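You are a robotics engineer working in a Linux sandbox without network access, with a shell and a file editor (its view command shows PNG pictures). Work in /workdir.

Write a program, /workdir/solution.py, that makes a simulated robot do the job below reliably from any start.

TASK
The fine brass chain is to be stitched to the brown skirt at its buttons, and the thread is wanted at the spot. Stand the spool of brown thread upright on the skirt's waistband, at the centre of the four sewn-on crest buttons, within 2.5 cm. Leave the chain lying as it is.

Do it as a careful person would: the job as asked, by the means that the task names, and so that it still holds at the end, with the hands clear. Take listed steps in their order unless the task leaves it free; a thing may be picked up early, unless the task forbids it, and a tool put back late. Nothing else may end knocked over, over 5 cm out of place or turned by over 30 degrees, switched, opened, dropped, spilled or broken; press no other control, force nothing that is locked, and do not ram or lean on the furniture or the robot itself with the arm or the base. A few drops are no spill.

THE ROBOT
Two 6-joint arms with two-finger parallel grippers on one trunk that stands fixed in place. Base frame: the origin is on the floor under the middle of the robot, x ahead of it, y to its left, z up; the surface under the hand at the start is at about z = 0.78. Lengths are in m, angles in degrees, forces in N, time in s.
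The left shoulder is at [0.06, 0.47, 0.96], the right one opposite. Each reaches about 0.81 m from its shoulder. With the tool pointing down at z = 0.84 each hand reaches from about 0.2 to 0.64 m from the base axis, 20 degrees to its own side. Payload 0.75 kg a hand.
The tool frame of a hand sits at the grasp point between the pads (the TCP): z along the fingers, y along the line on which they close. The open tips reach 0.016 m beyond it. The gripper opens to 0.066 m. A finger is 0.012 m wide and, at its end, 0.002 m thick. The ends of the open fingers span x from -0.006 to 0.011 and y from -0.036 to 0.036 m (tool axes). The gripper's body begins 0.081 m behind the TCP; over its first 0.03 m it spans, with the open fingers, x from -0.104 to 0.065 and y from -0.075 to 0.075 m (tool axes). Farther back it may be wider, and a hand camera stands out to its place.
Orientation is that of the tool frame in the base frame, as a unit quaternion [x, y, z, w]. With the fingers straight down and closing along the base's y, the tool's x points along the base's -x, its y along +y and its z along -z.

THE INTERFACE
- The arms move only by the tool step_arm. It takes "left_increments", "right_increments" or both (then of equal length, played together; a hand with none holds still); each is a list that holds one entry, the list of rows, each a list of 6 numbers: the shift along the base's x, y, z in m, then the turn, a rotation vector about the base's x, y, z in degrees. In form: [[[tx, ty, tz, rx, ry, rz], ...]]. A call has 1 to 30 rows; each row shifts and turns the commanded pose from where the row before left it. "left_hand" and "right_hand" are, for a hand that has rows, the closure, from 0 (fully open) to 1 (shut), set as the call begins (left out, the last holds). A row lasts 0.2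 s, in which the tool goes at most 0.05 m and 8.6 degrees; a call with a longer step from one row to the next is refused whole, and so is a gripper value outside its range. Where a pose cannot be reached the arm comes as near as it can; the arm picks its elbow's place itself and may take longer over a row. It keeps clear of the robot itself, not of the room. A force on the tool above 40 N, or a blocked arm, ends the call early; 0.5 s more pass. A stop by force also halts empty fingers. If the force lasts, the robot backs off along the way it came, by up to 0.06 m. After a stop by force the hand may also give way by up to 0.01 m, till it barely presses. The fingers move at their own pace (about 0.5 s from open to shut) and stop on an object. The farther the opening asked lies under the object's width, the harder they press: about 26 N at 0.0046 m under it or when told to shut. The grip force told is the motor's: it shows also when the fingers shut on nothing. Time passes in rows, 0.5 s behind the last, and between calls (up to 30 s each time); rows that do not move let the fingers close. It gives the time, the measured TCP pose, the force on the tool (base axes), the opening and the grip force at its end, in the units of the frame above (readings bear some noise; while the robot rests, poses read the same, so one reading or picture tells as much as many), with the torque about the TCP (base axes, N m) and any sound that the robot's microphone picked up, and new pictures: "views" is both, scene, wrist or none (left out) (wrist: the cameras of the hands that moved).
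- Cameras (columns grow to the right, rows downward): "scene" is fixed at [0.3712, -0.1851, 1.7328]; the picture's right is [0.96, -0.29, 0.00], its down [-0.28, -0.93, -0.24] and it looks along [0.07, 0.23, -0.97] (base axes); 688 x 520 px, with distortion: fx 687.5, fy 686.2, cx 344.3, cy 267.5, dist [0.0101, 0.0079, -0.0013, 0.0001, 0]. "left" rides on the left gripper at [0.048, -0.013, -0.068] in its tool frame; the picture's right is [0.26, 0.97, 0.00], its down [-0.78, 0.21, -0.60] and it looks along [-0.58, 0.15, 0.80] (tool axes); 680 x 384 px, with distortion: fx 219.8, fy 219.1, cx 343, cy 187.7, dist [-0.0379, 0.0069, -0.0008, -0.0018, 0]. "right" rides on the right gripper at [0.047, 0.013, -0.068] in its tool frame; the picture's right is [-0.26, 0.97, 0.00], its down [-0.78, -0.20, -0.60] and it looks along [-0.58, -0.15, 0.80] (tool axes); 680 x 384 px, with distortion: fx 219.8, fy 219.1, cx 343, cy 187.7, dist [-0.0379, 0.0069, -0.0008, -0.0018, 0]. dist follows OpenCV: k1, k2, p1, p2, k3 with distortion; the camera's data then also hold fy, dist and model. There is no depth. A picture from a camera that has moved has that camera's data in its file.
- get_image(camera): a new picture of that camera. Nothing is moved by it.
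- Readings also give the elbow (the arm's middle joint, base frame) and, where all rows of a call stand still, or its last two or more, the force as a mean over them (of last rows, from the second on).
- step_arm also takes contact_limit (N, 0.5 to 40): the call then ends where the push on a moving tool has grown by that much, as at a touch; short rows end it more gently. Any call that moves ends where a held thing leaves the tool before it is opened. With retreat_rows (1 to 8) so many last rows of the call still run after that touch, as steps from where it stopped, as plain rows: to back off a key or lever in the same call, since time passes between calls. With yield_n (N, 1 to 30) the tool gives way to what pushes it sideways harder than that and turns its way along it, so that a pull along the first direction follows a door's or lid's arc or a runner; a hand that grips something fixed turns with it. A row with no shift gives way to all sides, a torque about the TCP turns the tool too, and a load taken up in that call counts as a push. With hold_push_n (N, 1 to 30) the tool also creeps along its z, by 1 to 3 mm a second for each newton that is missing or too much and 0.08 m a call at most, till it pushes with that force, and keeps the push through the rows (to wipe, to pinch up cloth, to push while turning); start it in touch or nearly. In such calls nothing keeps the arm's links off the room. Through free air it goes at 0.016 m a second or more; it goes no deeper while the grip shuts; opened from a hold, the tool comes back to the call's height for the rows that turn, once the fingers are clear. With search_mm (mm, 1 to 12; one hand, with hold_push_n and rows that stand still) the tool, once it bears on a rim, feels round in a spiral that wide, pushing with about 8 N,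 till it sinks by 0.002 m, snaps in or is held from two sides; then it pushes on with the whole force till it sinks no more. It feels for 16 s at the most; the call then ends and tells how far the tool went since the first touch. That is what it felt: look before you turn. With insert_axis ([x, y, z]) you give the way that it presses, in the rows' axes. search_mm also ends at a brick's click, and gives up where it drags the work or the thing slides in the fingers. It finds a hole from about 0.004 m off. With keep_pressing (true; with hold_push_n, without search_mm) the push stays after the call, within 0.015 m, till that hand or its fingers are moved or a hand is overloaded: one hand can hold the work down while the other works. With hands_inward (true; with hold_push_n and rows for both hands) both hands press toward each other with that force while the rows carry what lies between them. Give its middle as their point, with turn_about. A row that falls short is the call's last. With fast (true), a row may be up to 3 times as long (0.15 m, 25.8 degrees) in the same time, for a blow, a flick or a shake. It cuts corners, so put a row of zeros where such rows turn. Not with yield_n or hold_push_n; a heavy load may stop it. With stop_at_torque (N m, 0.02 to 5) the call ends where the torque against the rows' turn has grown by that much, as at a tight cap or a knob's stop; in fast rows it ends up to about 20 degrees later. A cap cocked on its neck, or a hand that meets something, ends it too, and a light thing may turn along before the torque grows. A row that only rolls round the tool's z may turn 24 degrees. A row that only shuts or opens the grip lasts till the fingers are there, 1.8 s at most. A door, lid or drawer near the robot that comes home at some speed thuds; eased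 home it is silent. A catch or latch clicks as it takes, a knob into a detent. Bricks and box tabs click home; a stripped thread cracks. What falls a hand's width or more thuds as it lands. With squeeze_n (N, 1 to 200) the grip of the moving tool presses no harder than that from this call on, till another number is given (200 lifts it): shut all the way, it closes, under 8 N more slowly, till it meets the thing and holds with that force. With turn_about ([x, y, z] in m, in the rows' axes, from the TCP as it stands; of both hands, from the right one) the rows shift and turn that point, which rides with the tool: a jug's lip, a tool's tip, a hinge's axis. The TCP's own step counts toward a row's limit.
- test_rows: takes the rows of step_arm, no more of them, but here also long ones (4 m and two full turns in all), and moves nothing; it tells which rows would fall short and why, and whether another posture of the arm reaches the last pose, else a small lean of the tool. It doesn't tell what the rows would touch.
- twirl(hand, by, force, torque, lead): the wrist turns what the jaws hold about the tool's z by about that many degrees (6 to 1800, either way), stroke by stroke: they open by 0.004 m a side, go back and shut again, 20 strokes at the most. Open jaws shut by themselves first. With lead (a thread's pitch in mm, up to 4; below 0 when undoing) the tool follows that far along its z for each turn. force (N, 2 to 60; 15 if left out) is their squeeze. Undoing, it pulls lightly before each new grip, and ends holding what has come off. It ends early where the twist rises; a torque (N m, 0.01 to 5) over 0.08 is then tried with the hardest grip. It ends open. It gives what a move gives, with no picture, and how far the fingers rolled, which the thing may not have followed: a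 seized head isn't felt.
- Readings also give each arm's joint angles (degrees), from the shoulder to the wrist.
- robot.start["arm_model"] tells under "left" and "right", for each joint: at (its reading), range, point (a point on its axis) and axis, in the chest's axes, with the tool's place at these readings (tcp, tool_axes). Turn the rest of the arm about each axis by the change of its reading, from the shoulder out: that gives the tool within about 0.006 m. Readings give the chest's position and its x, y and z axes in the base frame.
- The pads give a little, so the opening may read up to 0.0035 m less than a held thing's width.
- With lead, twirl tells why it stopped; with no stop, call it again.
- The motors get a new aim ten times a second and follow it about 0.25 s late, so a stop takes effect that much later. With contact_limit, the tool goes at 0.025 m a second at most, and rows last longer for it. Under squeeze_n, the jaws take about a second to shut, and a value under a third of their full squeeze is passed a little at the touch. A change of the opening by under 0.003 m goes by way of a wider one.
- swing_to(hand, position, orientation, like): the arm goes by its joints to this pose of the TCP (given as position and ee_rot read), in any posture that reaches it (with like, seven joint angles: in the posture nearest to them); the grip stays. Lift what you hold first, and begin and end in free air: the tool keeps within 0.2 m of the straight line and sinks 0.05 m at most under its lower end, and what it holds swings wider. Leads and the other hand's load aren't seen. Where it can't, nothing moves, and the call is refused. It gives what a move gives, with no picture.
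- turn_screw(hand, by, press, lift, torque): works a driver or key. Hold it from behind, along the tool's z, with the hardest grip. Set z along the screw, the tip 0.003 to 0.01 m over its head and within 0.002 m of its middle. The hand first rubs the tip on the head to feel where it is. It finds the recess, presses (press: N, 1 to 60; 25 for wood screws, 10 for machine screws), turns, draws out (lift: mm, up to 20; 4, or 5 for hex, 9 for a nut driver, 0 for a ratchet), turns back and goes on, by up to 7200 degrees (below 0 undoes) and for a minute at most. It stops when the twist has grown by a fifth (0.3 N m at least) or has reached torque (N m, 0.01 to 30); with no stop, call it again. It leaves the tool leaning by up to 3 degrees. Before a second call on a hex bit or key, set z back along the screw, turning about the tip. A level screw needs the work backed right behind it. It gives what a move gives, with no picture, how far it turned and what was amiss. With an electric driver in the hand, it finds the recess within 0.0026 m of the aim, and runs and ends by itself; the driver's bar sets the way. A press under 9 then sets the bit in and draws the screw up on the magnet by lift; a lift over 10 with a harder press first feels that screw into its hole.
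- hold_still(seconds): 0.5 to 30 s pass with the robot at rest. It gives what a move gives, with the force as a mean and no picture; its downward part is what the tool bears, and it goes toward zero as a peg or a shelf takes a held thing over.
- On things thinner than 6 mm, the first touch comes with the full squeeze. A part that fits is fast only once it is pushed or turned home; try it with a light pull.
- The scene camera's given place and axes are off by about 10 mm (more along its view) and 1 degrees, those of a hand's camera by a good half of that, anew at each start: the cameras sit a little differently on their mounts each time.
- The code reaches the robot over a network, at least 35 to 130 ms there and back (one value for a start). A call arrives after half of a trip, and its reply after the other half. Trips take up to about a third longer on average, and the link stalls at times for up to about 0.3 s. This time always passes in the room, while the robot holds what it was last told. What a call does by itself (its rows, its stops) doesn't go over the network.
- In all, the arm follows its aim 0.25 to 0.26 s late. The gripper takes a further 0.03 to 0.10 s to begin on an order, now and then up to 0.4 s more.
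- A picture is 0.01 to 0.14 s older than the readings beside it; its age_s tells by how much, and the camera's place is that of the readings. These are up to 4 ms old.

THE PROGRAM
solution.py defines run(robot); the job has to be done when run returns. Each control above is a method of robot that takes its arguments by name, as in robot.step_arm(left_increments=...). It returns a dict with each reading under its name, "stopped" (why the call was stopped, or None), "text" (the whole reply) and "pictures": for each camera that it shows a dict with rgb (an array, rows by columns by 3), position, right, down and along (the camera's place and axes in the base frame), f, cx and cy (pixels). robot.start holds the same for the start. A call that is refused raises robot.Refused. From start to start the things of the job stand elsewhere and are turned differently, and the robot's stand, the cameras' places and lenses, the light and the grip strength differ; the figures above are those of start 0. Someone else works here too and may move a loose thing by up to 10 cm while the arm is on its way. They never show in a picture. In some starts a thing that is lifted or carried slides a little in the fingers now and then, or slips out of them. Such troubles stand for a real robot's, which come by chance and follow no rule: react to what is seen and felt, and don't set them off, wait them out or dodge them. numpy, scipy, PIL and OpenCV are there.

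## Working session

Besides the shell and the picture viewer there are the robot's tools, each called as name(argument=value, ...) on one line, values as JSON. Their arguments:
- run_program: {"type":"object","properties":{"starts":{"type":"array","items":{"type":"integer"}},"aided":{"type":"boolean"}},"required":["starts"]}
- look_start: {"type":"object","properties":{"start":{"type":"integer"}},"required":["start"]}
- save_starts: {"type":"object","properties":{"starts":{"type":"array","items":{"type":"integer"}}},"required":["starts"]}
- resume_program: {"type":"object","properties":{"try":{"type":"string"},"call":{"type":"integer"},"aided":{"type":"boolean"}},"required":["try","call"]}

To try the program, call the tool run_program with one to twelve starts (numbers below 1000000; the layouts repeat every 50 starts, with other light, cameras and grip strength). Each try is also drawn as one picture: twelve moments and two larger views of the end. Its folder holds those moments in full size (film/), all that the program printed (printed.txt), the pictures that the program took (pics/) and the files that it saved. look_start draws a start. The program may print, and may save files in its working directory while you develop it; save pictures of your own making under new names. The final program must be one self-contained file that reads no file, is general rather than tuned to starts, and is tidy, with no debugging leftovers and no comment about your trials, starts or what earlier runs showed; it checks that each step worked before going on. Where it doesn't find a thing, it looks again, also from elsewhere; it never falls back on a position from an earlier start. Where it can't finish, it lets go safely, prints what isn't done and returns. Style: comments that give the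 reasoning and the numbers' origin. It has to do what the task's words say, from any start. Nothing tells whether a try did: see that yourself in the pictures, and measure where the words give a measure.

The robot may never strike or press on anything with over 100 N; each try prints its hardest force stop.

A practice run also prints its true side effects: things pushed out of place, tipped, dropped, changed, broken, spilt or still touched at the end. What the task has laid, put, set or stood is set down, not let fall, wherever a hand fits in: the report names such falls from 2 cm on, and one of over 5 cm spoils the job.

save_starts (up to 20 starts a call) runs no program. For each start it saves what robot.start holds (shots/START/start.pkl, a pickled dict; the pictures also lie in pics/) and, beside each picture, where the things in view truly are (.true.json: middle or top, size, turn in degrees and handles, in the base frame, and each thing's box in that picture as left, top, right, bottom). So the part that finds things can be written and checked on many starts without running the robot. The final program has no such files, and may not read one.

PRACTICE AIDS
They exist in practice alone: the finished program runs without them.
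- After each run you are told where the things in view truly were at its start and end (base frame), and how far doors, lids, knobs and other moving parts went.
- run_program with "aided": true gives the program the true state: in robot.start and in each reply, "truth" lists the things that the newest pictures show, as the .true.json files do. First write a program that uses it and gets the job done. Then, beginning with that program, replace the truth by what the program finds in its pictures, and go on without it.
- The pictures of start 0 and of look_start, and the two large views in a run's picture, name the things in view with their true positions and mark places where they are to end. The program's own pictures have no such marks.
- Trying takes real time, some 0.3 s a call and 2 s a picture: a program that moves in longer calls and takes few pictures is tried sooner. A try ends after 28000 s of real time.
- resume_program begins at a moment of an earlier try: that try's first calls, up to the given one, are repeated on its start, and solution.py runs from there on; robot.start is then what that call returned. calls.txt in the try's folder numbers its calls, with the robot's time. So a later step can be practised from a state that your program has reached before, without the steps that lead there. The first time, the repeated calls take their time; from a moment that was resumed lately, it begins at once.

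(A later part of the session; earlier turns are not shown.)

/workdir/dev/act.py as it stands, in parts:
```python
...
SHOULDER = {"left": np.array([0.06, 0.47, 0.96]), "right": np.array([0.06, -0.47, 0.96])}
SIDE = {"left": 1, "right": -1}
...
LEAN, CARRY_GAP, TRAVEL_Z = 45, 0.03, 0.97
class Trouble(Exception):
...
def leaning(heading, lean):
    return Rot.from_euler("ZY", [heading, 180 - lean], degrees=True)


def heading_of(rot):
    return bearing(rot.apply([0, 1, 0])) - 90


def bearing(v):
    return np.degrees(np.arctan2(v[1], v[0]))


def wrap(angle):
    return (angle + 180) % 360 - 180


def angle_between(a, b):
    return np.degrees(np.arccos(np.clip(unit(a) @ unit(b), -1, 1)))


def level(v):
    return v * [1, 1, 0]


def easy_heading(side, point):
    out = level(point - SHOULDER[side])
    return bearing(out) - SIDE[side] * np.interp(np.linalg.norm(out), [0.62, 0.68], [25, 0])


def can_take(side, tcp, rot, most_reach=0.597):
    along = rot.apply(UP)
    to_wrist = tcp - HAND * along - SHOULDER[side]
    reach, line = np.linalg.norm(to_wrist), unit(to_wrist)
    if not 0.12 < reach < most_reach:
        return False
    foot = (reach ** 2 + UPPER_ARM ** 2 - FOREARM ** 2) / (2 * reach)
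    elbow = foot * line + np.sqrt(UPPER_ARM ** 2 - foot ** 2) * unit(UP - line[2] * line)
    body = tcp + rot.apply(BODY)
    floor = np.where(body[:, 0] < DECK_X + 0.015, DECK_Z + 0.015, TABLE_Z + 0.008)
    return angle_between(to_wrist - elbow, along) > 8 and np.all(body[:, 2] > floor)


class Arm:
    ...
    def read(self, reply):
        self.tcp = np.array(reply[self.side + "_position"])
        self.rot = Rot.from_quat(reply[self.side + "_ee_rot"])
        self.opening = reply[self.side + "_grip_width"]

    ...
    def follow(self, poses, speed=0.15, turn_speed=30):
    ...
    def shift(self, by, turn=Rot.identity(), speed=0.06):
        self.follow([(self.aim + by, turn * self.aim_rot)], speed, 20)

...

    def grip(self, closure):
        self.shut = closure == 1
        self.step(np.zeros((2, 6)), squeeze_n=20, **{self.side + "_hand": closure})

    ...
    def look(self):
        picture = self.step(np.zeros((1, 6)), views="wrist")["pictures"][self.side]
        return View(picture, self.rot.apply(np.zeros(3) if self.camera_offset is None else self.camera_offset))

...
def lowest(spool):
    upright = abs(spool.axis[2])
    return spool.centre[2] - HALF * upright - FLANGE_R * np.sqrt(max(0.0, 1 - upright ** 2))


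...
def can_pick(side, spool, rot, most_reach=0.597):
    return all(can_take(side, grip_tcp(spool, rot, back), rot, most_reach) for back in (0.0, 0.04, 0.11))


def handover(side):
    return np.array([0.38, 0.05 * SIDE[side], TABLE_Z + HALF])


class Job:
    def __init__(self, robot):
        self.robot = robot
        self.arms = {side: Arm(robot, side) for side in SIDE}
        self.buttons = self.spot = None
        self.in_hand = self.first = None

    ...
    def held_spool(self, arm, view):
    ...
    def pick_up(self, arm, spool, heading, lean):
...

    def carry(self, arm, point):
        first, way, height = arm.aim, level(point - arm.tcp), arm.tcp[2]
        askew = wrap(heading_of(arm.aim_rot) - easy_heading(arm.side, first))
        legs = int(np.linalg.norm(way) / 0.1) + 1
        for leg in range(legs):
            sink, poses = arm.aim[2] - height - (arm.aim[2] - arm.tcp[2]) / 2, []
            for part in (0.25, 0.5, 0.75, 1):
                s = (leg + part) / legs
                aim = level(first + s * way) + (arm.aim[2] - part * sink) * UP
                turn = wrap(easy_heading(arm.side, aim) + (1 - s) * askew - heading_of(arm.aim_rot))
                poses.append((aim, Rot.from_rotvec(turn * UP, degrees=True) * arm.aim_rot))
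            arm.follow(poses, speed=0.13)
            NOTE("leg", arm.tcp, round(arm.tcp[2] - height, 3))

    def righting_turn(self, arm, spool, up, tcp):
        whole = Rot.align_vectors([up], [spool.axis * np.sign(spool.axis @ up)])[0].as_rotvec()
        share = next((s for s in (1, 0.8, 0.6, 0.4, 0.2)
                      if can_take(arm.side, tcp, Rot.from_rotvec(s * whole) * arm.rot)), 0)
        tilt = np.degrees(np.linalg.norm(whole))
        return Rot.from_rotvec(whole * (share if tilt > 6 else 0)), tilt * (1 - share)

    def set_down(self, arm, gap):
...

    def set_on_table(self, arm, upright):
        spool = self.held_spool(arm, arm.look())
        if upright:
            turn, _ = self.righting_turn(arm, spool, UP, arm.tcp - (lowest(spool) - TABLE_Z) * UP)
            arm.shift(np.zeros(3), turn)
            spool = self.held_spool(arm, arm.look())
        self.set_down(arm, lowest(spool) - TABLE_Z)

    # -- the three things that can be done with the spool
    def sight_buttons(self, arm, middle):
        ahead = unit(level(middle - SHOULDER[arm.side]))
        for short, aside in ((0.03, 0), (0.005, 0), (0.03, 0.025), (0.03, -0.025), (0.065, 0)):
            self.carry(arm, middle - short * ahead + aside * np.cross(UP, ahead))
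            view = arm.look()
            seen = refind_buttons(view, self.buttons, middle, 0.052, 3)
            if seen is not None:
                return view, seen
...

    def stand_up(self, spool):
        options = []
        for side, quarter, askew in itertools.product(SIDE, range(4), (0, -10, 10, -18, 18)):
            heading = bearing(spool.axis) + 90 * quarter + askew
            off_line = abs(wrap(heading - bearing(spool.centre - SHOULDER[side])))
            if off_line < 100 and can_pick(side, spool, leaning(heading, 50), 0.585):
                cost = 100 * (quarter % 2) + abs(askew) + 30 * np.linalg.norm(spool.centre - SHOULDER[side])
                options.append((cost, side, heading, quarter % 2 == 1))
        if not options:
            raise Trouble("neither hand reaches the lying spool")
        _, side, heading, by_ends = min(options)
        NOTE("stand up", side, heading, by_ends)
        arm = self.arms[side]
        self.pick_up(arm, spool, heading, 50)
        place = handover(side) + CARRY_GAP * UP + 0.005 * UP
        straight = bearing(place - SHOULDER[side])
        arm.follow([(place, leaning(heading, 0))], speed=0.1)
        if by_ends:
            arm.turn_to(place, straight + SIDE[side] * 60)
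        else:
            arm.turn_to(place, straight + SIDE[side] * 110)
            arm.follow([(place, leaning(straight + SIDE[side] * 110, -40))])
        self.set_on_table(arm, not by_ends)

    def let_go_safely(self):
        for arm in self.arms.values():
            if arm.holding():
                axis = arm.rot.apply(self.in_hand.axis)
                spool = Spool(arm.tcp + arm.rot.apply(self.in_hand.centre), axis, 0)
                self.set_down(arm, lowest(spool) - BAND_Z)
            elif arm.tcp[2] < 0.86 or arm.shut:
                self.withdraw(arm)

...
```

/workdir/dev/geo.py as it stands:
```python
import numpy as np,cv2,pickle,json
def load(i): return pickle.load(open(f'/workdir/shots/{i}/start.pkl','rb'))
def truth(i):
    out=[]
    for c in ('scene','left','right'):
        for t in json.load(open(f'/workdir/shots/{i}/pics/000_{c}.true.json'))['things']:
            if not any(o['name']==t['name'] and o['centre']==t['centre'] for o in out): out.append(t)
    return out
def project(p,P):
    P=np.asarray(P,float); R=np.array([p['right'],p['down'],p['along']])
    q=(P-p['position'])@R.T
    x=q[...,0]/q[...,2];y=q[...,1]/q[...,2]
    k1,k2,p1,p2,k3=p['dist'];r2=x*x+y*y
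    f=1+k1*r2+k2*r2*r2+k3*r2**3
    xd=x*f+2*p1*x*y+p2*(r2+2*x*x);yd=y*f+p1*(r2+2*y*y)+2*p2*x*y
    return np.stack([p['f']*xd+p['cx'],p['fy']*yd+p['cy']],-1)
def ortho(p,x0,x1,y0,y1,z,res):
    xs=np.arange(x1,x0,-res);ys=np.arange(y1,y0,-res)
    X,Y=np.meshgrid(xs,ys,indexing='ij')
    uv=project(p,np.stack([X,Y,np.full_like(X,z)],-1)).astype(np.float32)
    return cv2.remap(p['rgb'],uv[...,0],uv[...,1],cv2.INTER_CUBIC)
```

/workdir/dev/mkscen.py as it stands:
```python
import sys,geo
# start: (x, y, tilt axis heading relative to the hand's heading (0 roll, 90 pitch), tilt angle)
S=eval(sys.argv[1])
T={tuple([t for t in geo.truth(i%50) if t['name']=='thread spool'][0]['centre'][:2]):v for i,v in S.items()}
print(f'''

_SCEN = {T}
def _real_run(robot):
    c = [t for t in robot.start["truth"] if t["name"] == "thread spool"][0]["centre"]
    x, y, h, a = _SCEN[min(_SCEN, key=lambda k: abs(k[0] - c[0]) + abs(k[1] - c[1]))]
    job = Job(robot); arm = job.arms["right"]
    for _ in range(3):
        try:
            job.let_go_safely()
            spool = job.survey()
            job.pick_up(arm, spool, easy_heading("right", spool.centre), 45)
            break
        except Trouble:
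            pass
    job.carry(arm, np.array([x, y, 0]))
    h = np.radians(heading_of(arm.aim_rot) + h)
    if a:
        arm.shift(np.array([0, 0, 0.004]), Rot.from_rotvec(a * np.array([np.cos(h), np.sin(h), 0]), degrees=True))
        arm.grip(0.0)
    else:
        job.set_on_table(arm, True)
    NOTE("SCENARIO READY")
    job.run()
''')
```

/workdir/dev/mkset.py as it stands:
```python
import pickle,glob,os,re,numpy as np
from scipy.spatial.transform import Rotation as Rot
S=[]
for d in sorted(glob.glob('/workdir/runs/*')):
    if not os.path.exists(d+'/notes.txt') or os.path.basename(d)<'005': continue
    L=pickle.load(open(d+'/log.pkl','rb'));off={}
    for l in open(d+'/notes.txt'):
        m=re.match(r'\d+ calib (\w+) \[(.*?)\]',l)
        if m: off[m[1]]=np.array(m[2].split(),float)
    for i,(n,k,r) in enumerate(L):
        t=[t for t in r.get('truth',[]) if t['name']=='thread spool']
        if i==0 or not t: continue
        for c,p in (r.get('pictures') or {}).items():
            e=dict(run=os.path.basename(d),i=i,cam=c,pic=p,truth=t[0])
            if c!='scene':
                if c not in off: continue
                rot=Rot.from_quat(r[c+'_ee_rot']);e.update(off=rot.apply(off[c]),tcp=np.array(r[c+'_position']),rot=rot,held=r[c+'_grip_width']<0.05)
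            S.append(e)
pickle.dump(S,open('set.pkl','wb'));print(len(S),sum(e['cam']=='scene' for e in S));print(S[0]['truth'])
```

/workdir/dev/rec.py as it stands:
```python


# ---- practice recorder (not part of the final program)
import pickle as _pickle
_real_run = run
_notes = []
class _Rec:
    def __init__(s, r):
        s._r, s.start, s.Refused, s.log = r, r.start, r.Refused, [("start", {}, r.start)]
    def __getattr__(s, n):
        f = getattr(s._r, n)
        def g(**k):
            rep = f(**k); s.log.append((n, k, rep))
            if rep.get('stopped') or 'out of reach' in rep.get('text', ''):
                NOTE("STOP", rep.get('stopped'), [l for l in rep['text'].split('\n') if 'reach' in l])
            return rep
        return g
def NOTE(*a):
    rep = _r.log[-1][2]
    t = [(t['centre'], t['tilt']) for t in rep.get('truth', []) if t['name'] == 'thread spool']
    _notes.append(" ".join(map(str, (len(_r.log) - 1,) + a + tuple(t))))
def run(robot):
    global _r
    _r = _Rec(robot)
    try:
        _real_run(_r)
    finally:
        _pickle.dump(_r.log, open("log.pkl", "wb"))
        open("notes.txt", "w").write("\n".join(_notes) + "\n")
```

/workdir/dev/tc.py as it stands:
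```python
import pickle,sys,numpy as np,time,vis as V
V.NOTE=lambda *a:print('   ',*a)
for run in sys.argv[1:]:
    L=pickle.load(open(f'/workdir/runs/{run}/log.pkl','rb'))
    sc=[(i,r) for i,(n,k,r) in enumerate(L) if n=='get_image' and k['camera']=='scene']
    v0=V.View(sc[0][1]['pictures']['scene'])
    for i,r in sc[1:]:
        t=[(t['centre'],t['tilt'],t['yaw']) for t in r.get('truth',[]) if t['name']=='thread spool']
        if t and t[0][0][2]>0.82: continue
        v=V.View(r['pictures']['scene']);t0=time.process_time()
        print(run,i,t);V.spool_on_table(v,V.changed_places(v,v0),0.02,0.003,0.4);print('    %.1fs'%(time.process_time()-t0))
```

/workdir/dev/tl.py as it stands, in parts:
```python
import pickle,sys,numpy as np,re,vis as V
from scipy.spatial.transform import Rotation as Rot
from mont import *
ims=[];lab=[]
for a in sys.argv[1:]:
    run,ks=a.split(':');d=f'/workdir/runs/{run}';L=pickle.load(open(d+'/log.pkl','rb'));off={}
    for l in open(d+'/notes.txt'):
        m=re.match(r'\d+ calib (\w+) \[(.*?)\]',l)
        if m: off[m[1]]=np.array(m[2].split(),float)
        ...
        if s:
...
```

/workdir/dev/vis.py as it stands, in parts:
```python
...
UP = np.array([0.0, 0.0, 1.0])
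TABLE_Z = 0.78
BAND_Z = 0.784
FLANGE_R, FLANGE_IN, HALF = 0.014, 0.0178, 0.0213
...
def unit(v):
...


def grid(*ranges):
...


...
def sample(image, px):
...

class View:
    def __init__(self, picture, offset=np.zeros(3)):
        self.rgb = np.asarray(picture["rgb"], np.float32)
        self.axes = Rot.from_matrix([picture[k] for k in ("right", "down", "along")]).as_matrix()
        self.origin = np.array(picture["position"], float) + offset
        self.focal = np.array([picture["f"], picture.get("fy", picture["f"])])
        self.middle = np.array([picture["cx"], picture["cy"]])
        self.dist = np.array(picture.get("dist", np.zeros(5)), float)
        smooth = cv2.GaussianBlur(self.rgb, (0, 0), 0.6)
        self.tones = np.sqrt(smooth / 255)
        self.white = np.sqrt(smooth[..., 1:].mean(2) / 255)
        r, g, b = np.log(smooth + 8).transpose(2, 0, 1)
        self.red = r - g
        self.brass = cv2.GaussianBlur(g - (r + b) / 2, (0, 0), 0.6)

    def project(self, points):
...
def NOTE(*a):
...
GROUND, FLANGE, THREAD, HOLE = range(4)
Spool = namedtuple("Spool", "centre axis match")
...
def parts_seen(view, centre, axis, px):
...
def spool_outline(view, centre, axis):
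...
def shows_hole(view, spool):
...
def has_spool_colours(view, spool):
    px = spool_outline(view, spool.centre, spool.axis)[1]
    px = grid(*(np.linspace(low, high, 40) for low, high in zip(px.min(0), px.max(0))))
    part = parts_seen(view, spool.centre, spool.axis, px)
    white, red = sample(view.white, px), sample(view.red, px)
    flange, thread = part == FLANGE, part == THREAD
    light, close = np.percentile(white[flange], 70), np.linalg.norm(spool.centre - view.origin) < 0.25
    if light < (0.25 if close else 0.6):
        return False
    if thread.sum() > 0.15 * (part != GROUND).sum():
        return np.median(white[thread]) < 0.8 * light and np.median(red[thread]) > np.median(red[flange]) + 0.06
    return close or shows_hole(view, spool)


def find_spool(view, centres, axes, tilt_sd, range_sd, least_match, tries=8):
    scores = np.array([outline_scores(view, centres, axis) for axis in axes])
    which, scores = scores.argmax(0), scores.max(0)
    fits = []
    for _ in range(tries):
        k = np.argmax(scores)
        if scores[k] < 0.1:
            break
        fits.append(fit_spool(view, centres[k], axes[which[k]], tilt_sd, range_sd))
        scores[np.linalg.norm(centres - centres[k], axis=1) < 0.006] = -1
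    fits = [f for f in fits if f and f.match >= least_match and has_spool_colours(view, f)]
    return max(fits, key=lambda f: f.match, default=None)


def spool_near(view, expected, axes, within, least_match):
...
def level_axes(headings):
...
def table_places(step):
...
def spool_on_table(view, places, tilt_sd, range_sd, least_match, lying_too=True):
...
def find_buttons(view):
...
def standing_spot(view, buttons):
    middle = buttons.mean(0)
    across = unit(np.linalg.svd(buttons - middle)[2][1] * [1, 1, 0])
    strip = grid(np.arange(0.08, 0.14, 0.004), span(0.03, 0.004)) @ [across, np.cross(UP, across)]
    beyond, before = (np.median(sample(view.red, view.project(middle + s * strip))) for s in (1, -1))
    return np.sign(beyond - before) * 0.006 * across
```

View /workdir/dev/z.png

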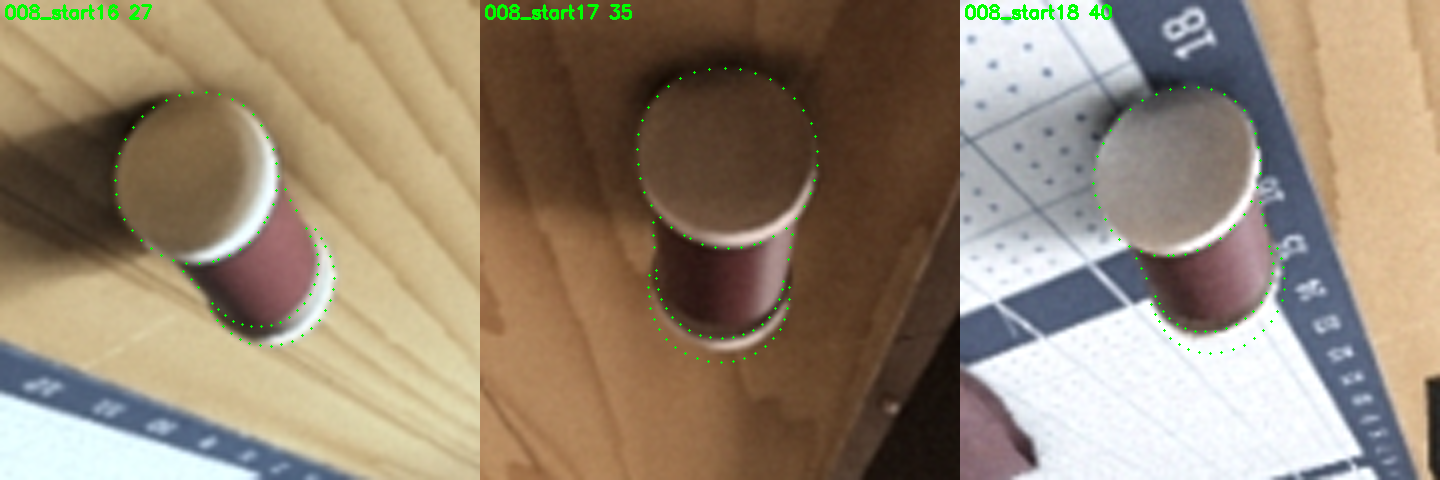

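```bash
cd /workdir/dev; python mkset.py; cat > col.py <<'E'
import pickle,numpy as np,vis as V
from multiprocessing import Pool
S=[e for e in pickle.load(open('set.pkl','rb')) if e['cam']!='scene' and np.linalg.norm(e['tcp']-e['truth']['centre'])<0.16]
S=[e for k,e in enumerate(S) if not(e['run'] in('006_start11',) or e['run']>'008') or k%2==0]
def f(e):
    v=V.View(e['pic'],e['off']);t=e['truth'];V.has_spool_colours=lambda *a:True
    s=V.spool_near(v,np.array(t['centre']),V.level_axes([t['yaw']+90]) if t['tilt']>60 else [V.UP],0.025,0.5)
    if not s: return None
    px=V.spool_outline(v,s.centre,s.axis)[1]
    g=V.grid(*(np.linspace(low, high, 40) for low, high in zip(px.min(0), px.max(0))));part=V.parts_seen(v,s.centre,s.axis,g)
    fl,th=part==1,part==2
    if th.sum()<.15*(part>0).sum(): return None
    w,r,b=(V.sample(i,g) for i in (v.white,v.red,v.brass))
    return [t['tilt']>60,np.percentile(w[fl],70),np.median(w[th])/np.percentile(w[fl],95),np.median(r[th])-np.median(r[fl]),np.median(b[th])-np.median(b[fl]),np.median(b[th])]
if __name__=='__main__':
    with Pool(2) as p: R=np.array([r for r in p.map(f,S) if r])
    for l in (0,1): print(l,(R[:,0]==l).sum());print(np.percentile(R[R[:,0]==l,1:],[0,5,50,95,100],axis=0).round(3))
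E
OMP_NUM_THREADS=1 python col.py
```

```text
317 99
{'name': 'thread spool', 'centre': [0.338, -0.028, 0.801], 'size': [0.028, 0.028, 0.043], 'yaw': 84.0, 'tilt': 0, 'foot_top_z': [0.78, 0.823]}
0 121
[[ 0.515  0.221  0.152 -0.19  -0.201]
 [ 0.539  0.239  0.184 -0.155 -0.159]
 [ 0.914  0.281  0.27  -0.106 -0.102]
 [ 0.985  0.358  0.384 -0.078 -0.068]
 [ 0.998  0.492  0.438 -0.068 -0.056]]
1 25
[[ 0.495  0.542  0.112 -0.231 -0.189]
 [ 0.503  0.544  0.117 -0.23  -0.189]
 [ 0.679  0.563  0.186 -0.185 -0.17 ]
 [ 0.749  0.644  0.278 -0.109 -0.121]
 [ 0.754  0.665  0.279 -0.108 -0.12 ]]
```

```bash
cd /workdir/dev; python - <<'E'
s=open('vis.py').read()
old=s[s.index("    white, red = sample(view.white, px)"):s.index("    return close or shows_hole")]
new='''    white, brass = sample(view.white, px), sample(view.brass, px)
    flange, thread = part == FLANGE, part == THREAD
    light, close = np.percentile(white[flange], 90), np.linalg.norm(spool.centre - view.origin) < 0.25
    if light < (0.25 if close else 0.65):
        return False
    if thread.sum() > 0.15 * (part != GROUND).sum():
        return np.median(white[thread]) < 0.85 * light and np.median(brass[thread]) < np.median(brass[flange]) - 0.03
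'''
s=s.replace(old,new)
s=s.replace("        self.red = r - g\n","")
s=s.replace("sample(view.red, view.project(middle + s * strip))","sample(view.brass, view.project(middle + s * strip))").replace("np.sign(beyond - before)","np.sign(before - beyond)")
open('vis.py','w').write(s)

s=open('act.py').read()
s=s.replace('''    return angle_between(to_wrist - elbow, along) > 8 and np.all(body[:, 2] > floor)''','''    forearm, aside = unit(to_wrist - elbow), unit(np.cross(UP, line))
    bent = abs(along @ aside) > 0.17 or np.cross(forearm, along) @ aside > 0.14
    return bent and angle_between(forearm, along) < 103 and np.all(body[:, 2] > floor)''')
s=s.replace('''    def grip(self, closure):''','''    def glide(self, point, rot_at, legs=1):
        first, way, height = self.aim, level(point - self.tcp), self.tcp[2]
        legs = max(legs, int(np.linalg.norm(way) / 0.1) + 1)
        for leg in range(legs):
            sink, poses = self.aim[2] - height - (self.aim[2] - self.tcp[2]) / 2, []
            for part in (0.25, 0.5, 0.75, 1):
                share = (leg + part) / legs
                aim = level(first + share * way) + (self.aim[2] - part * sink) * UP
                poses.append((aim, rot_at(share, aim)))
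            self.follow(poses, speed=0.13)
            NOTE("leg", self.tcp, round(self.tcp[2] - height, 3))

    def carry(self, point):
        rot, heading = self.aim_rot, heading_of(self.aim_rot)
        askew = wrap(heading - easy_heading(self.side, self.aim))
        self.glide(point, lambda share, aim: rot_about(UP, easy_heading(self.side, aim) + (1 - share) * askew - heading) * rot)

    def swing(self, point, off_line, lean):
        first = np.array([wrap(heading_of(self.aim_rot) - line_to(self.side, self.aim)), lean_of(self.aim_rot)])
        change = np.array([off_line, lean]) - first
        self.glide(point, lambda share, aim: leaning(*(first + share * change + [line_to(self.side, aim), 0])),
                   int(np.linalg.norm(change) / 30) + 1)

    def grip(self, closure):''')
old=s[s.index("    def carry(self, arm, point):"):s.index("    def righting_turn")]
s=s.replace(old,"")
import re
s=re.sub(r"self\.carry\(arm, ","arm.carry(",s)
s=s.replace('''def bearing(v):''','''def lean_of(rot):
    along = rot_about(UP, -heading_of(rot)).apply(rot.apply(UP))
    return np.degrees(np.arctan2(along[0], -along[2]))


def rot_about(axis, angle):
    return Rot.from_rotvec(angle * axis, degrees=True)


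def line_to(side, point):
    return bearing(point - SHOULDER[side])


def bearing(v):''')
s=s.replace("np.array([0.38, 0.05 * SIDE[side], TABLE_Z + HALF])","np.array([0.36, 0.1 * SIDE[side], TABLE_Z + HALF])")
old=s[s.index("    def stand_up"):s.index("    def let_go_safely")]
new='''    def stand_up(self, spool):
        options = []
        for side, quarter, askew in itertools.product(SIDE, range(4), (0, -9, 9, -18, 18)):
            heading, by_ends = bearing(spool.axis) + 90 * quarter + askew, quarter % 2 == 1
            from_foot = self.top is not None and self.top @ level_axes([heading])[0] > 0.5
            for lean in (0, 25, LEAN) if by_ends else (LEAN,):
                if abs(wrap(heading - line_to(side, spool.centre))) < 115 and can_pick(side, spool, leaning(heading, lean), 0.585):
                    cost = (100 * by_ends + 200 * from_foot + abs(askew) + 0.1 * lean
                            + 40 * np.linalg.norm(spool.centre - SHOULDER[side]))
                    options.append((cost, side, heading, lean, by_ends))
        if not options:
            raise Trouble("neither hand reaches the lying spool")
        _, side, heading, lean, by_ends = min(options)
        NOTE("stand up", side, heading, lean, by_ends)
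        arm = self.arms[side]
        self.pick_up(arm, spool, heading, lean)
        self.top = None
        if by_ends:
            arm.swing(handover(side), 0, 0)
            return self.set_on_table(arm)
        view = arm.look()
        has_top = shows_hole(view, self.held_spool(arm, view))
        across = np.copysign(90, wrap(heading - line_to(side, spool.centre)))
        NOTE("hole", has_top, across)
        arm.swing(handover(side), across, LEAN)
        if has_top:
            arm.swing(handover(side), across, -35)
        else:
            self.top = level_axes([heading_of(arm.rot)])[0]
        self.set_on_table(arm)

'''
s=s.replace(old,new)
s=s.replace("self.in_hand = self.first = None","self.in_hand = self.first = self.top = None")
old=s[s.index("    def set_on_table"):s.index("    # -- the three things")]
new='''    def set_on_table(self, arm):
        axis = arm.rot.apply(self.in_hand.axis)
        self.set_down(arm, lowest(Spool(arm.tcp + arm.rot.apply(self.in_hand.centre), axis, 0)) - TABLE_Z)

    def stand_at_handover(self, arm):
        arm.carry(handover(arm.side))
        spool = self.held_spool(arm, arm.look())
        turn, _ = self.righting_turn(arm, spool, UP, arm.tcp - (lowest(spool) - TABLE_Z) * UP)
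        arm.shift(np.zeros(3), turn)
        self.set_on_table(arm)

'''
s=s.replace(old,new)
s=s.replace('''                arm.carry(handover("right"))
                self.set_on_table(arm, True)
''','''                self.stand_at_handover(arm)
''')
s=s.replace('''                    arm.carry(handover(side))
                    return self.set_on_table(arm, True)
''','''                    return self.stand_at_handover(arm)
''')
s=s.replace('''                axis = arm.rot.apply(self.in_hand.axis)
                spool = Spool(arm.tcp + arm.rot.apply(self.in_hand.centre), axis, 0)
                self.set_down(arm, lowest(spool) - BAND_Z)
''','''                self.set_on_table(arm)
''')
open('act.py','w').write(s)

s=open('mkscen.py').read()
s=s.replace("job.carry(arm, ","arm.carry(").replace("job.set_on_table(arm, True)","job.set_on_table(arm)").replace("np.array([0, 0, 0.004])","np.array([0, 0, -0.002 - 0.7 * (arm.aim[2] - arm.tcp[2])])")
open('mkscen.py','w').write(s)
E
grep -n "set_on_table\|carry(" act.py; export OMP_NUM_THREADS=1;  python tl.py 008_start16:27 008_start17:35; python tc.py 007_start19 008_start18 | sed 's/np.float64//g;s/array//g' | head -8; python - <<'E'
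import sys;sys.path.insert(0,'/workdir/dev')
import geo,vis as V,numpy as np
for i in range(0,30):
    v=V.View(geo.load(i)['pictures']['scene']);b=V.find_buttons(v)
    s=V.spool_on_table(v,V.table_places(0.002),0.02,0.003,0.66,False)
    print(i,s and round(s.match,2),None if b is None else (V.standing_spot(v,b)[0]*1e3).round(),end='; ')
E
```

```text
134:    def carry(self, point):
334:    def set_on_table(self, arm):
339:        arm.carry(handover(arm.side))
343:        self.set_on_table(arm)
349:            arm.carry(middle - short * ahead + aside * np.cross(UP, ahead))
428:            return self.set_on_table(arm)
438:        self.set_on_table(arm)
443:                self.set_on_table(arm)
008_start16 27 [0.404, -0.036, 0.794] -13.0 err [ 2. -3. -3.] [ 0.21  0.98 -0.03] 0.76 hole False
008_start17 35 [0.255, -0.042, 0.794] -1.0 err [-6. -5. -5.] [0.05 1.   0.01] 0.66 hole False
007_start19 26 [([0.594, -0.067, 0.798], 90, 20.0)]
    table 3859 [None, (([ 0.582, -0.076,  0.796]), ([-0.31,  0.95, -0.05]), (0.79))]
    1.0s
008_start18 15 [([0.297, 0.094, 0.801], 0, 29.0)]
    table 6398 [(([0.313, 0.088, 0.803]), ([ 0., -0.,  1.]), (0.77)), (([ 0.194, -0.28 ,  0.796]), ([ 1.  , -0.05, -0.01]), (0.47))]
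    1.2s
008_start18 37 [([0.501, -0.071, 0.797], 90, -8.0)]
    table 4661 [(([ 0.524, -0.078,  0.803]), ([ 0., -0.,  1.]), (0.48)), (([ 0.525, -0.077,  0.796]), ([0.27, 0.96, 0.08]), (0.7))]
0 0.94 6.0; 1 0.79 6.0; 2 0.79 6.0; 3 None 6.0; 4 0.86 6.0; 5 0.79 6.0; 6 None 6.0; 7 0.81 6.0; 8 0.85 6.0; 9 None 6.0; 10 None 6.0; 11 0.8 6.0; 12 0.74 6.0; 13 0.78 6.0; 14 0.79 6.0; 15 0.83 6.0; 16 1.0 6.0; 17 0.85 6.0; 18 0.82 6.0; 19 0.8 6.0; 20 0.89 6.0; 21 0.8 6.0; 22 0.78 6.0; 23 0.76 6.0; 24 None 6.0; 25 0.81 6.0; 26 0.83 6.0; 27 0.92 6.0; 28 0.79 6.0; 29 0.74 6.0; 
```

```bash
cd /workdir/dev; cat > col2.py <<'E'
import pickle,numpy as np,vis as V,geo
from multiprocessing import Pool
S=[];seen=set()
for e in pickle.load(open('set.pkl','rb')):
    key=(e['run'],tuple(np.round(e['truth']['centre'],2)))
    if e['cam']=='scene' and key not in seen and e['truth']['centre'][2]<0.815: S.append(e);seen.add(key)
for i in range(30): S.append(dict(run=f'shot{i}',pic=geo.load(i)['pictures']['scene'],truth=[t for t in geo.truth(i) if t['name']=='thread spool'][0]))
def f(e):
    v=V.View(e['pic']);t=e['truth'];V.has_spool_colours=lambda *a:True
    P=V.table_places(0.002);P=P[np.linalg.norm(P[:,:2]-t['centre'][:2],axis=1)<0.04]
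    s=V.spool_on_table(v,P,0.02,0.003,0.5,t['tilt']>60)
    px=V.spool_outline(v,s.centre,s.axis)[1]
    g=V.grid(*(np.linspace(low, high, 40) for low, high in zip(px.min(0), px.max(0))));part=V.parts_seen(v,s.centre,s.axis,g)
    fl,th=part==1,part==2
    w,b=(V.sample(i,g) for i in (v.white,v.brass))
    return e['run'],t['tilt'],np.round([th.sum()/(part>0).sum(),np.percentile(w[fl],90)]+([np.median(w[th])/np.percentile(w[fl],90),np.median(b[th])-np.median(b[fl])] if th.any() else []),2).tolist(),bool(V.shows_hole(v,s))
if __name__=='__main__':
    with Pool(2) as p: R=p.map(f,S)
    for r in sorted(R,key=lambda r:r[2]):
        if r[2][0]>0.12 or not r[3]: print(*r)
    print(len(R),min(r[2][1] for r in R))
E
OMP_NUM_THREADS=1 python col2.py
```

```text
shot17 0 [0.14, 0.96, 0.5, -0.0] True
007_start17 0 [0.14, 0.97, 0.49, -0.0] True
008_start17 0 [0.14, 0.97, 0.5, -0.01] True
005_start2 0 [0.14, 1.0, 0.49, -0.03] True
shot12 0 [0.15, 1.0, 0.38, -0.03] True
shot26 0 [0.15, 1.0, 0.44, -0.02] True
shot24 0 [0.16, 1.0, 0.47, -0.02] True
shot20 0 [0.17, 1.0, 0.5, -0.04] True
006_start15 0 [0.19, 0.97, 0.37, -0.1] True
shot21 0 [0.2, 0.94, 0.41, -0.03] True
005_start4 0 [0.2, 0.96, 0.46, -0.1] True
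shot8 0 [0.2, 0.98, 0.47, -0.04] True
006_start8 0 [0.2, 0.98, 0.48, -0.04] True
shot6 0 [0.21, 0.96, 0.38, -0.03] True
005_start6 0 [0.21, 0.97, 0.39, -0.03] True
006_start8 0 [0.21, 0.98, 0.59, -0.11] True
shot0 0 [0.21, 1.0, 0.51, -0.05] True
005_start4 0 [0.22, 0.98, 0.36, -0.05] True
shot4 0 [0.22, 0.98, 0.36, -0.05] True
shot5 0 [0.24, 1.0, 0.4, -0.04] True
shot27 0 [0.24, 1.0, 0.4, -0.04] True
007_start18 0 [0.25, 0.99, 0.36, -0.05] True
008_start18 0 [0.25, 0.99, 0.36, -0.05] True
shot18 0 [0.25, 0.99, 0.36, -0.04] True
shot29 0 [0.25, 1.0, 0.42, -0.05] True
006_start14 0 [0.26, 0.94, 0.33, -0.04] True
005_start4 0 [0.26, 0.98, 0.32, -0.05] True
shot10 0 [0.26, 0.99, 0.28, -0.01] True
005_start2 0 [0.26, 1.0, 0.41, -0.03] True
shot2 0 [0.26, 1.0, 0.43, -0.04] True
shot14 0 [0.27, 0.94, 0.31, -0.04] True
shot28 0 [0.27, 0.98, 0.39, -0.05] True
shot13 0 [0.27, 0.99, 0.33, -0.05] True
007_start18 0 [0.27, 0.99, 0.35, -0.03] True
006_start13 0 [0.27, 1.0, 0.36, -0.06] True
006_start11 0 [0.28, 0.96, 0.3, -0.03] True
006_start11 0 [0.28, 0.96, 0.31, -0.03] True
008_start18 0 [0.28, 0.99, 0.33, -0.05] True
shot15 0 [0.29, 0.96, 0.3, -0.04] True
006_start11 0 [0.29, 0.96, 0.31, -0.02] True
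shot11 0 [0.29, 0.96, 0.32, -0.03] True
006_start15 0 [0.29, 0.98, 0.33, -0.06] True
shot22 0 [0.29, 0.99, 0.31, -0.06] True
shot9 0 [0.29, 1.0, 0.41, -0.02] True
006_start9 0 [0.29, 1.0, 0.42, -0.03] True
shot3 0 [0.3, 1.0, 0.4, -0.02] True
005_start3 0 [0.3, 1.0, 0.42, -0.03] True
006_start3 0 [0.3, 1.0, 0.42, -0.03] True
007_start19 90 [0.64, 0.89, 0.51, -0.16] False
008_start19 90 [0.65, 0.87, 0.5, -0.15] False
008_start17 90 [0.66, 0.87, 0.51, -0.13] False
008_start18 90 [0.66, 0.94, 0.53, -0.11] False
008_start16 90 [0.67, 0.98, 0.61, -0.11] False
73 0.87
```

```bash
cd /workdir/dev; python - <<'E'
s=open('vis.py').read()
old=s[s.index("    if light < (0.25 if close"):s.index("def find_spool")]
new='''    share = thread.sum() / (part != GROUND).sum()
    if light < (0.25 if close else 0.65) or share > 0.15 and np.median(white[thread]) > 0.85 * light:
        return False
    if share > 0.4:
        return np.median(brass[thread]) < np.median(brass[flange]) - 0.03
    return close or shows_hole(view, spool)


'''
s=s.replace(old,new);open('vis.py','w').write(s)
E
export OMP_NUM_THREADS=1; python - <<'E'
import sys;sys.path.insert(0,'/workdir/dev')
import geo,vis as V,numpy as np
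for i in (3,6,9,10,24):
    v=V.View(geo.load(i)['pictures']['scene'])
    s=V.spool_on_table(v,V.table_places(0.002),0.02,0.003,0.66,False)
    print(i,s and round(s.match,2),end='; ')
E
cat vis.py act.py rec.py > ../solution.py; python mkscen.py "{16:(0.40,-0.05,90,40),17:(0.52,-0.08,90,-35),18:(0.50,-0.10,90,40),19:(0.62,-0.12,0,-30)}" >> ../solution.py; python -m pyflakes ../solution.py
```

```text
3 0.79; 6 0.8; 9 0.8; 10 0.74; 24 0.78; python3.13: No module named pyflakes
```

run_program(starts=[16,17,18,19], aided=true)

```text
start 16: the program ran to its end; ended at 223 s after 152 calls; force stops 0; side effects: none; picture: runs/009_start16/film.png
truly, at the start (base frame, m): thread spool middle [0.329, 0.021, 0.801], turned -11.0 degrees; gathered skirt middle [0.742, -0.155, 0.786], its own corners [[0.598, -0.002, 0.789], [0.614, -0.311, 0.789], [0.997, -0.427, 0.783], [0.99, 0.106, 0.783]], 100% lying open; fine brass chain middle [0.668, -0.088, 0.788]; spare crest button middle [0.515, 0.21, 0.785], turned 40.0 degrees; spare crest button middle [0.53, 0.25, 0.785], turned -70.0 degrees; spare crest button middle [0.585, 0.26, 0.785], turned -150.0 degrees; sewn crest button middle [0.627, -0.205, 0.787], turned -93.0 degrees; white dish middle [0.54, 0.41, 0.79], turned -90.0 degrees; sewn crest button middle [0.62, -0.111, 0.786], turned -89.0 degrees; sewn crest button middle [0.661, -0.204, 0.786], turned -97.0 degrees; marking chalk middle [0.723, 0.233, 0.786], turned -70.0 degrees; sewn crest button middle [0.655, -0.109, 0.786], turned -58.0 degrees; chain-nose pliers middle [0.714, -0.036, 0.788], turned -103.0 degrees; chain-nose pliers grip middle [0.735, -0.039, 0.788], turned to 17.0 degrees (shut 17.0, open 0.0); chain-nose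 pliers grip middle [0.714, -0.271, 0.788], turned to 20.8 degrees (shut 21.0, open 0.0); chain-nose pliers middle [0.73, -0.255, 0.787], turned 135.0 degrees
truly, at the end (base frame, m): thread spool middle [0.645, -0.156, 0.805], turned -7.0 degrees; gathered skirt middle [0.742, -0.155, 0.786], its own corners [[0.598, -0.002, 0.789], [0.614, -0.311, 0.789], [0.997, -0.427, 0.783], [0.99, 0.106, 0.783]], 100% lying open; fine brass chain middle [0.668, -0.088, 0.788]; spare crest button middle [0.515, 0.21, 0.785], turned 40.0 degrees; spare crest button middle [0.53, 0.25, 0.785], turned -70.0 degrees; white dish middle [0.54, 0.41, 0.79], turned -90.0 degrees; spare crest button middle [0.585, 0.26, 0.785], turned -150.0 degrees; sewn crest button middle [0.627, -0.205, 0.787], turned -93.0 degrees; sewn crest button middle [0.62, -0.111, 0.786], turned -89.0 degrees; sewn crest button middle [0.661, -0.204, 0.786], turned -97.0 degrees; large cog charm middle [0.585, -0.535, 0.783], turned -90.0 degrees
truly, parts that move: chain-nose pliers grip turns from 17 (shut) to 0 (open) degrees: 17 at the start, 17 to 17 on the way, 17 at the end; chain-nose pliers grip turns from 21 (shut) to 0 (open) degrees: 20.8 at the start, 20.8 to 20.8 on the way, 20.8 at the end; chain-nose pliers grip turns from 21 (shut) to 0 (open) degrees: 20.8 at the start, 20.8 to 20.8 on the way, 20.8 at the end; chain-nose pliers grip turns from 17 (shut) to 0 (open) degrees: 17 at the start, 17 to 17 on the way, 17 at the end
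Looking again, because the right arm was stopped: stopped in row 1 (right hand): the held thing left the tool; the commanded pose is now the measured one.
Done: the spool stands 4 mm from the centre of the buttons.

start 17: the program ran to its end; ended at 231 s after 142 calls; force stops 0; side effects: none; picture: runs/009_start17/film.png
truly, at the start (base frame, m): thread spool middle [0.343, -0.039, 0.801], turned 53.0 degrees; gathered skirt middle [0.742, -0.105, 0.786], its own corners [[0.598, 0.048, 0.789], [0.614, -0.262, 0.789], [0.997, -0.377, 0.783], [0.99, 0.156, 0.783]], 100% lying open; fine brass chain middle [0.668, -0.038, 0.788]; spare crest button middle [0.515, 0.26, 0.785], turned 40.0 degrees; spare crest button middle [0.53, 0.3, 0.785], turned -70.0 degrees; sewn crest button middle [0.62, -0.061, 0.786], turned -89.0 degrees; spare crest button middle [0.585, 0.31, 0.785], turned -150.0 degrees; sewn crest button middle [0.655, -0.059, 0.786], turned -58.0 degrees; sewn crest button middle [0.627, -0.155, 0.787], turned -93.0 degrees; chain-nose pliers middle [0.714, 0.014, 0.788], turned -103.0 degrees; sewn crest button middle [0.661, -0.154, 0.786], turned -97.0 degrees; chain-nose pliers grip middle [0.735, 0.011, 0.788], turned to 17.0 degrees (shut 17.0, open 0.0); large cog charm middle [0.585, -0.485, 0.783], turned -90.0 degrees
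truly, at the end (base frame, m): thread spool middle [0.651, -0.109, 0.805], turned 99.0 degrees; gathered skirt middle [0.742, -0.105, 0.786], its own corners [[0.598, 0.048, 0.789], [0.614, -0.262, 0.789], [0.997, -0.377, 0.783], [0.99, 0.156, 0.783]], 100% lying open; fine brass chain middle [0.668, -0.038, 0.788]; spare crest button middle [0.515, 0.26, 0.785], turned 40.0 degrees; spare crest button middle [0.53, 0.3, 0.785], turned -70.0 degrees; spare crest button middle [0.585, 0.31, 0.785], turned -150.0 degrees; white dish middle [0.54, 0.46, 0.79], turned -90.0 degrees; large cog charm middle [0.585, -0.485, 0.783], turned -90.0 degrees; sewn crest button middle [0.627, -0.155, 0.787], turned -93.0 degrees
truly, parts that move: chain-nose pliers grip turns from 17 (shut) to 0 (open) degrees: 17 at the start, 17 to 17 on the way, 17 at the end; chain-nose pliers grip turns from 21 (shut) to 0 (open) degrees: 20.8 at the start, 20.8 to 20.8 on the way, 20.8 at the end; chain-nose pliers grip turns from 21 (shut) to 0 (open) degrees: 20.8 at the start, 20.8 to 20.8 on the way, 20.8 at the end; chain-nose pliers grip turns from 17 (shut) to 0 (open) degrees: 17 at the start, 17 to 17 on the way, 17 at the end
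Looking again, because the spool is no longer where it was seen.
Looking again, because the spool is no longer where it was seen.
Looking again, because the spool is no longer where it was seen.
Done: the spool stands 10 mm from the centre of the buttons.

start 18: the program ran to its end; ended at 186 s after 121 calls; force stops 0; side effects: none; picture: runs/009_start18/film.png
truly, at the start (base frame, m): thread spool middle [0.323, 0.019, 0.801], turned 29.0 degrees; gathered skirt middle [0.742, -0.105, 0.786], its own corners [[0.598, 0.048, 0.789], [0.614, -0.262, 0.789], [0.997, -0.377, 0.783], [0.99, 0.156, 0.783]], 100% lying open; fine brass chain middle [0.668, -0.038, 0.788]; spare crest button middle [0.515, 0.26, 0.785], turned 40.0 degrees; spare crest button middle [0.53, 0.3, 0.785], turned -70.0 degrees; sewn crest button middle [0.627, -0.155, 0.787], turned -93.0 degrees; sewn crest button middle [0.62, -0.061, 0.786], turned -89.0 degrees; sewn crest button middle [0.661, -0.154, 0.786], turned -97.0 degrees; spare crest button middle [0.585, 0.31, 0.785], turned -150.0 degrees; sewn crest button middle [0.655, -0.059, 0.786], turned -58.0 degrees; chain-nose pliers grip middle [0.714, -0.222, 0.788], turned to 20.8 degrees (shut 21.0, open 0.0); chain-nose pliers middle [0.714, 0.014, 0.788], turned -103.0 degrees; chain-nose pliers middle [0.73, -0.205, 0.787], turned 135.0 degrees; chain-nose pliers grip middle [0.735, 0.011, 0.788], turned to 17.0 degrees (shut 17.0, open 0.0)
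truly, at the end (base frame, m): thread spool middle [0.647, -0.11, 0.805], turned 28.0 degrees; gathered skirt middle [0.742, -0.105, 0.786], its own corners [[0.598, 0.048, 0.789], [0.614, -0.262, 0.789], [0.997, -0.377, 0.783], [0.99, 0.156, 0.783]], 100% lying open; fine brass chain middle [0.668, -0.038, 0.788]; spare crest button middle [0.515, 0.26, 0.785], turned 40.0 degrees; spare crest button middle [0.53, 0.3, 0.785], turned -70.0 degrees; spare crest button middle [0.585, 0.31, 0.785], turned -150.0 degrees; white dish middle [0.54, 0.46, 0.79], turned -90.0 degrees; large cog charm middle [0.585, -0.485, 0.783], turned -90.0 degrees; sewn crest button middle [0.627, -0.155, 0.787], turned -93.0 degrees
truly, parts that move: chain-nose pliers grip turns from 21 (shut) to 0 (open) degrees: 20.8 at the start, 20.8 to 20.8 on the way, 20.8 at the end; chain-nose pliers grip turns from 17 (shut) to 0 (open) degrees: 17 at the start, 17 to 17 on the way, 17 at the end; chain-nose pliers grip turns from 21 (shut) to 0 (open) degrees: 20.8 at the start, 20.8 to 20.8 on the way, 20.8 at the end; chain-nose pliers grip turns from 17 (shut) to 0 (open) degrees: 17 at the start, 17 to 17 on the way, 17 at the end
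Done: the spool stands 6 mm from the centre of the buttons.

start 19: the program ran to its end; ended at 219 s after 157 calls; force stops 0; side effects: none; picture: runs/009_start19/film.png
truly, at the start (base frame, m): thread spool middle [0.411, 0.031, 0.801], turned 147.0 degrees; gathered skirt middle [0.742, -0.105, 0.786], its own corners [[0.598, 0.048, 0.789], [0.614, -0.261, 0.789], [0.997, -0.377, 0.783], [0.99, 0.156, 0.783]], 100% lying open; fine brass chain middle [0.668, -0.038, 0.788]; sewn crest button middle [0.627, -0.155, 0.787], turned -93.0 degrees; spare crest button middle [0.515, 0.26, 0.785], turned 40.0 degrees; sewn crest button middle [0.62, -0.061, 0.786], turned -89.0 degrees; sewn crest button middle [0.661, -0.154, 0.786], turned -97.0 degrees; spare crest button middle [0.53, 0.3, 0.785], turned -70.0 degrees; sewn crest button middle [0.655, -0.059, 0.786], turned -58.0 degrees
truly, at the end (base frame, m): thread spool middle [0.642, -0.099, 0.805], turned 82.0 degrees; gathered skirt middle [0.741, -0.102, 0.786], its own corners [[0.598, 0.052, 0.789], [0.611, -0.257, 0.79], [0.992, -0.377, 0.783], [0.992, 0.155, 0.783]], 100% lying open; fine brass chain middle [0.667, -0.034, 0.789]; spare crest button middle [0.515, 0.26, 0.785], turned 40.0 degrees; spare crest button middle [0.53, 0.3, 0.785], turned -70.0 degrees; spare crest button middle [0.585, 0.31, 0.785], turned -150.0 degrees; white dish middle [0.54, 0.46, 0.79], turned -90.0 degrees; large cog charm middle [0.585, -0.485, 0.783], turned -90.0 degrees; sewn crest button middle [0.625, -0.15, 0.787], turned -94.0 degrees; small cog charm middle [0.61, -0.518, 0.783], turned -65.0 degrees
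truly, parts that move: chain-nose pliers grip turns from 21 (shut) to 0 (open) degrees: 20.8 at the start, 20.8 to 20.9 on the way, 20.9 at the end; chain-nose pliers grip turns from 17 (shut) to 0 (open) degrees: 17 at the start, 17 to 17 on the way, 17 at the end; chain-nose pliers grip turns from 21 (shut) to 0 (open) degrees: 20.8 at the start, 20.8 to 20.8 on the way, 20.8 at the end; chain-nose pliers grip turns from 17 (shut) to 0 (open) degrees: 17 at the start, 17 to 17 on the way, 17 at the end; chain-nose pliers grip turns from 21 (shut) to 0 (open) degrees: 20.8 at the start, 20.8 to 20.8 on the way, 20.8 at the end; chain-nose pliers grip turns from 17 (shut) to 0 (open) degrees: 17 at the start, 17 to 17 on the way, 17 at the end; chain-nose pliers grip turns from 21 (shut) to 0 (open) degrees: 20.8 at the start, 20.8 to 20.9 on the way, 20.9 at the end; chain-nose pliers grip turns from 17 (shut) to 0 (open) degrees: 17 at the start, 17 to 17 on the way, 17 at the end
Done: the spool stands 4 mm from the centre of the buttons.
```

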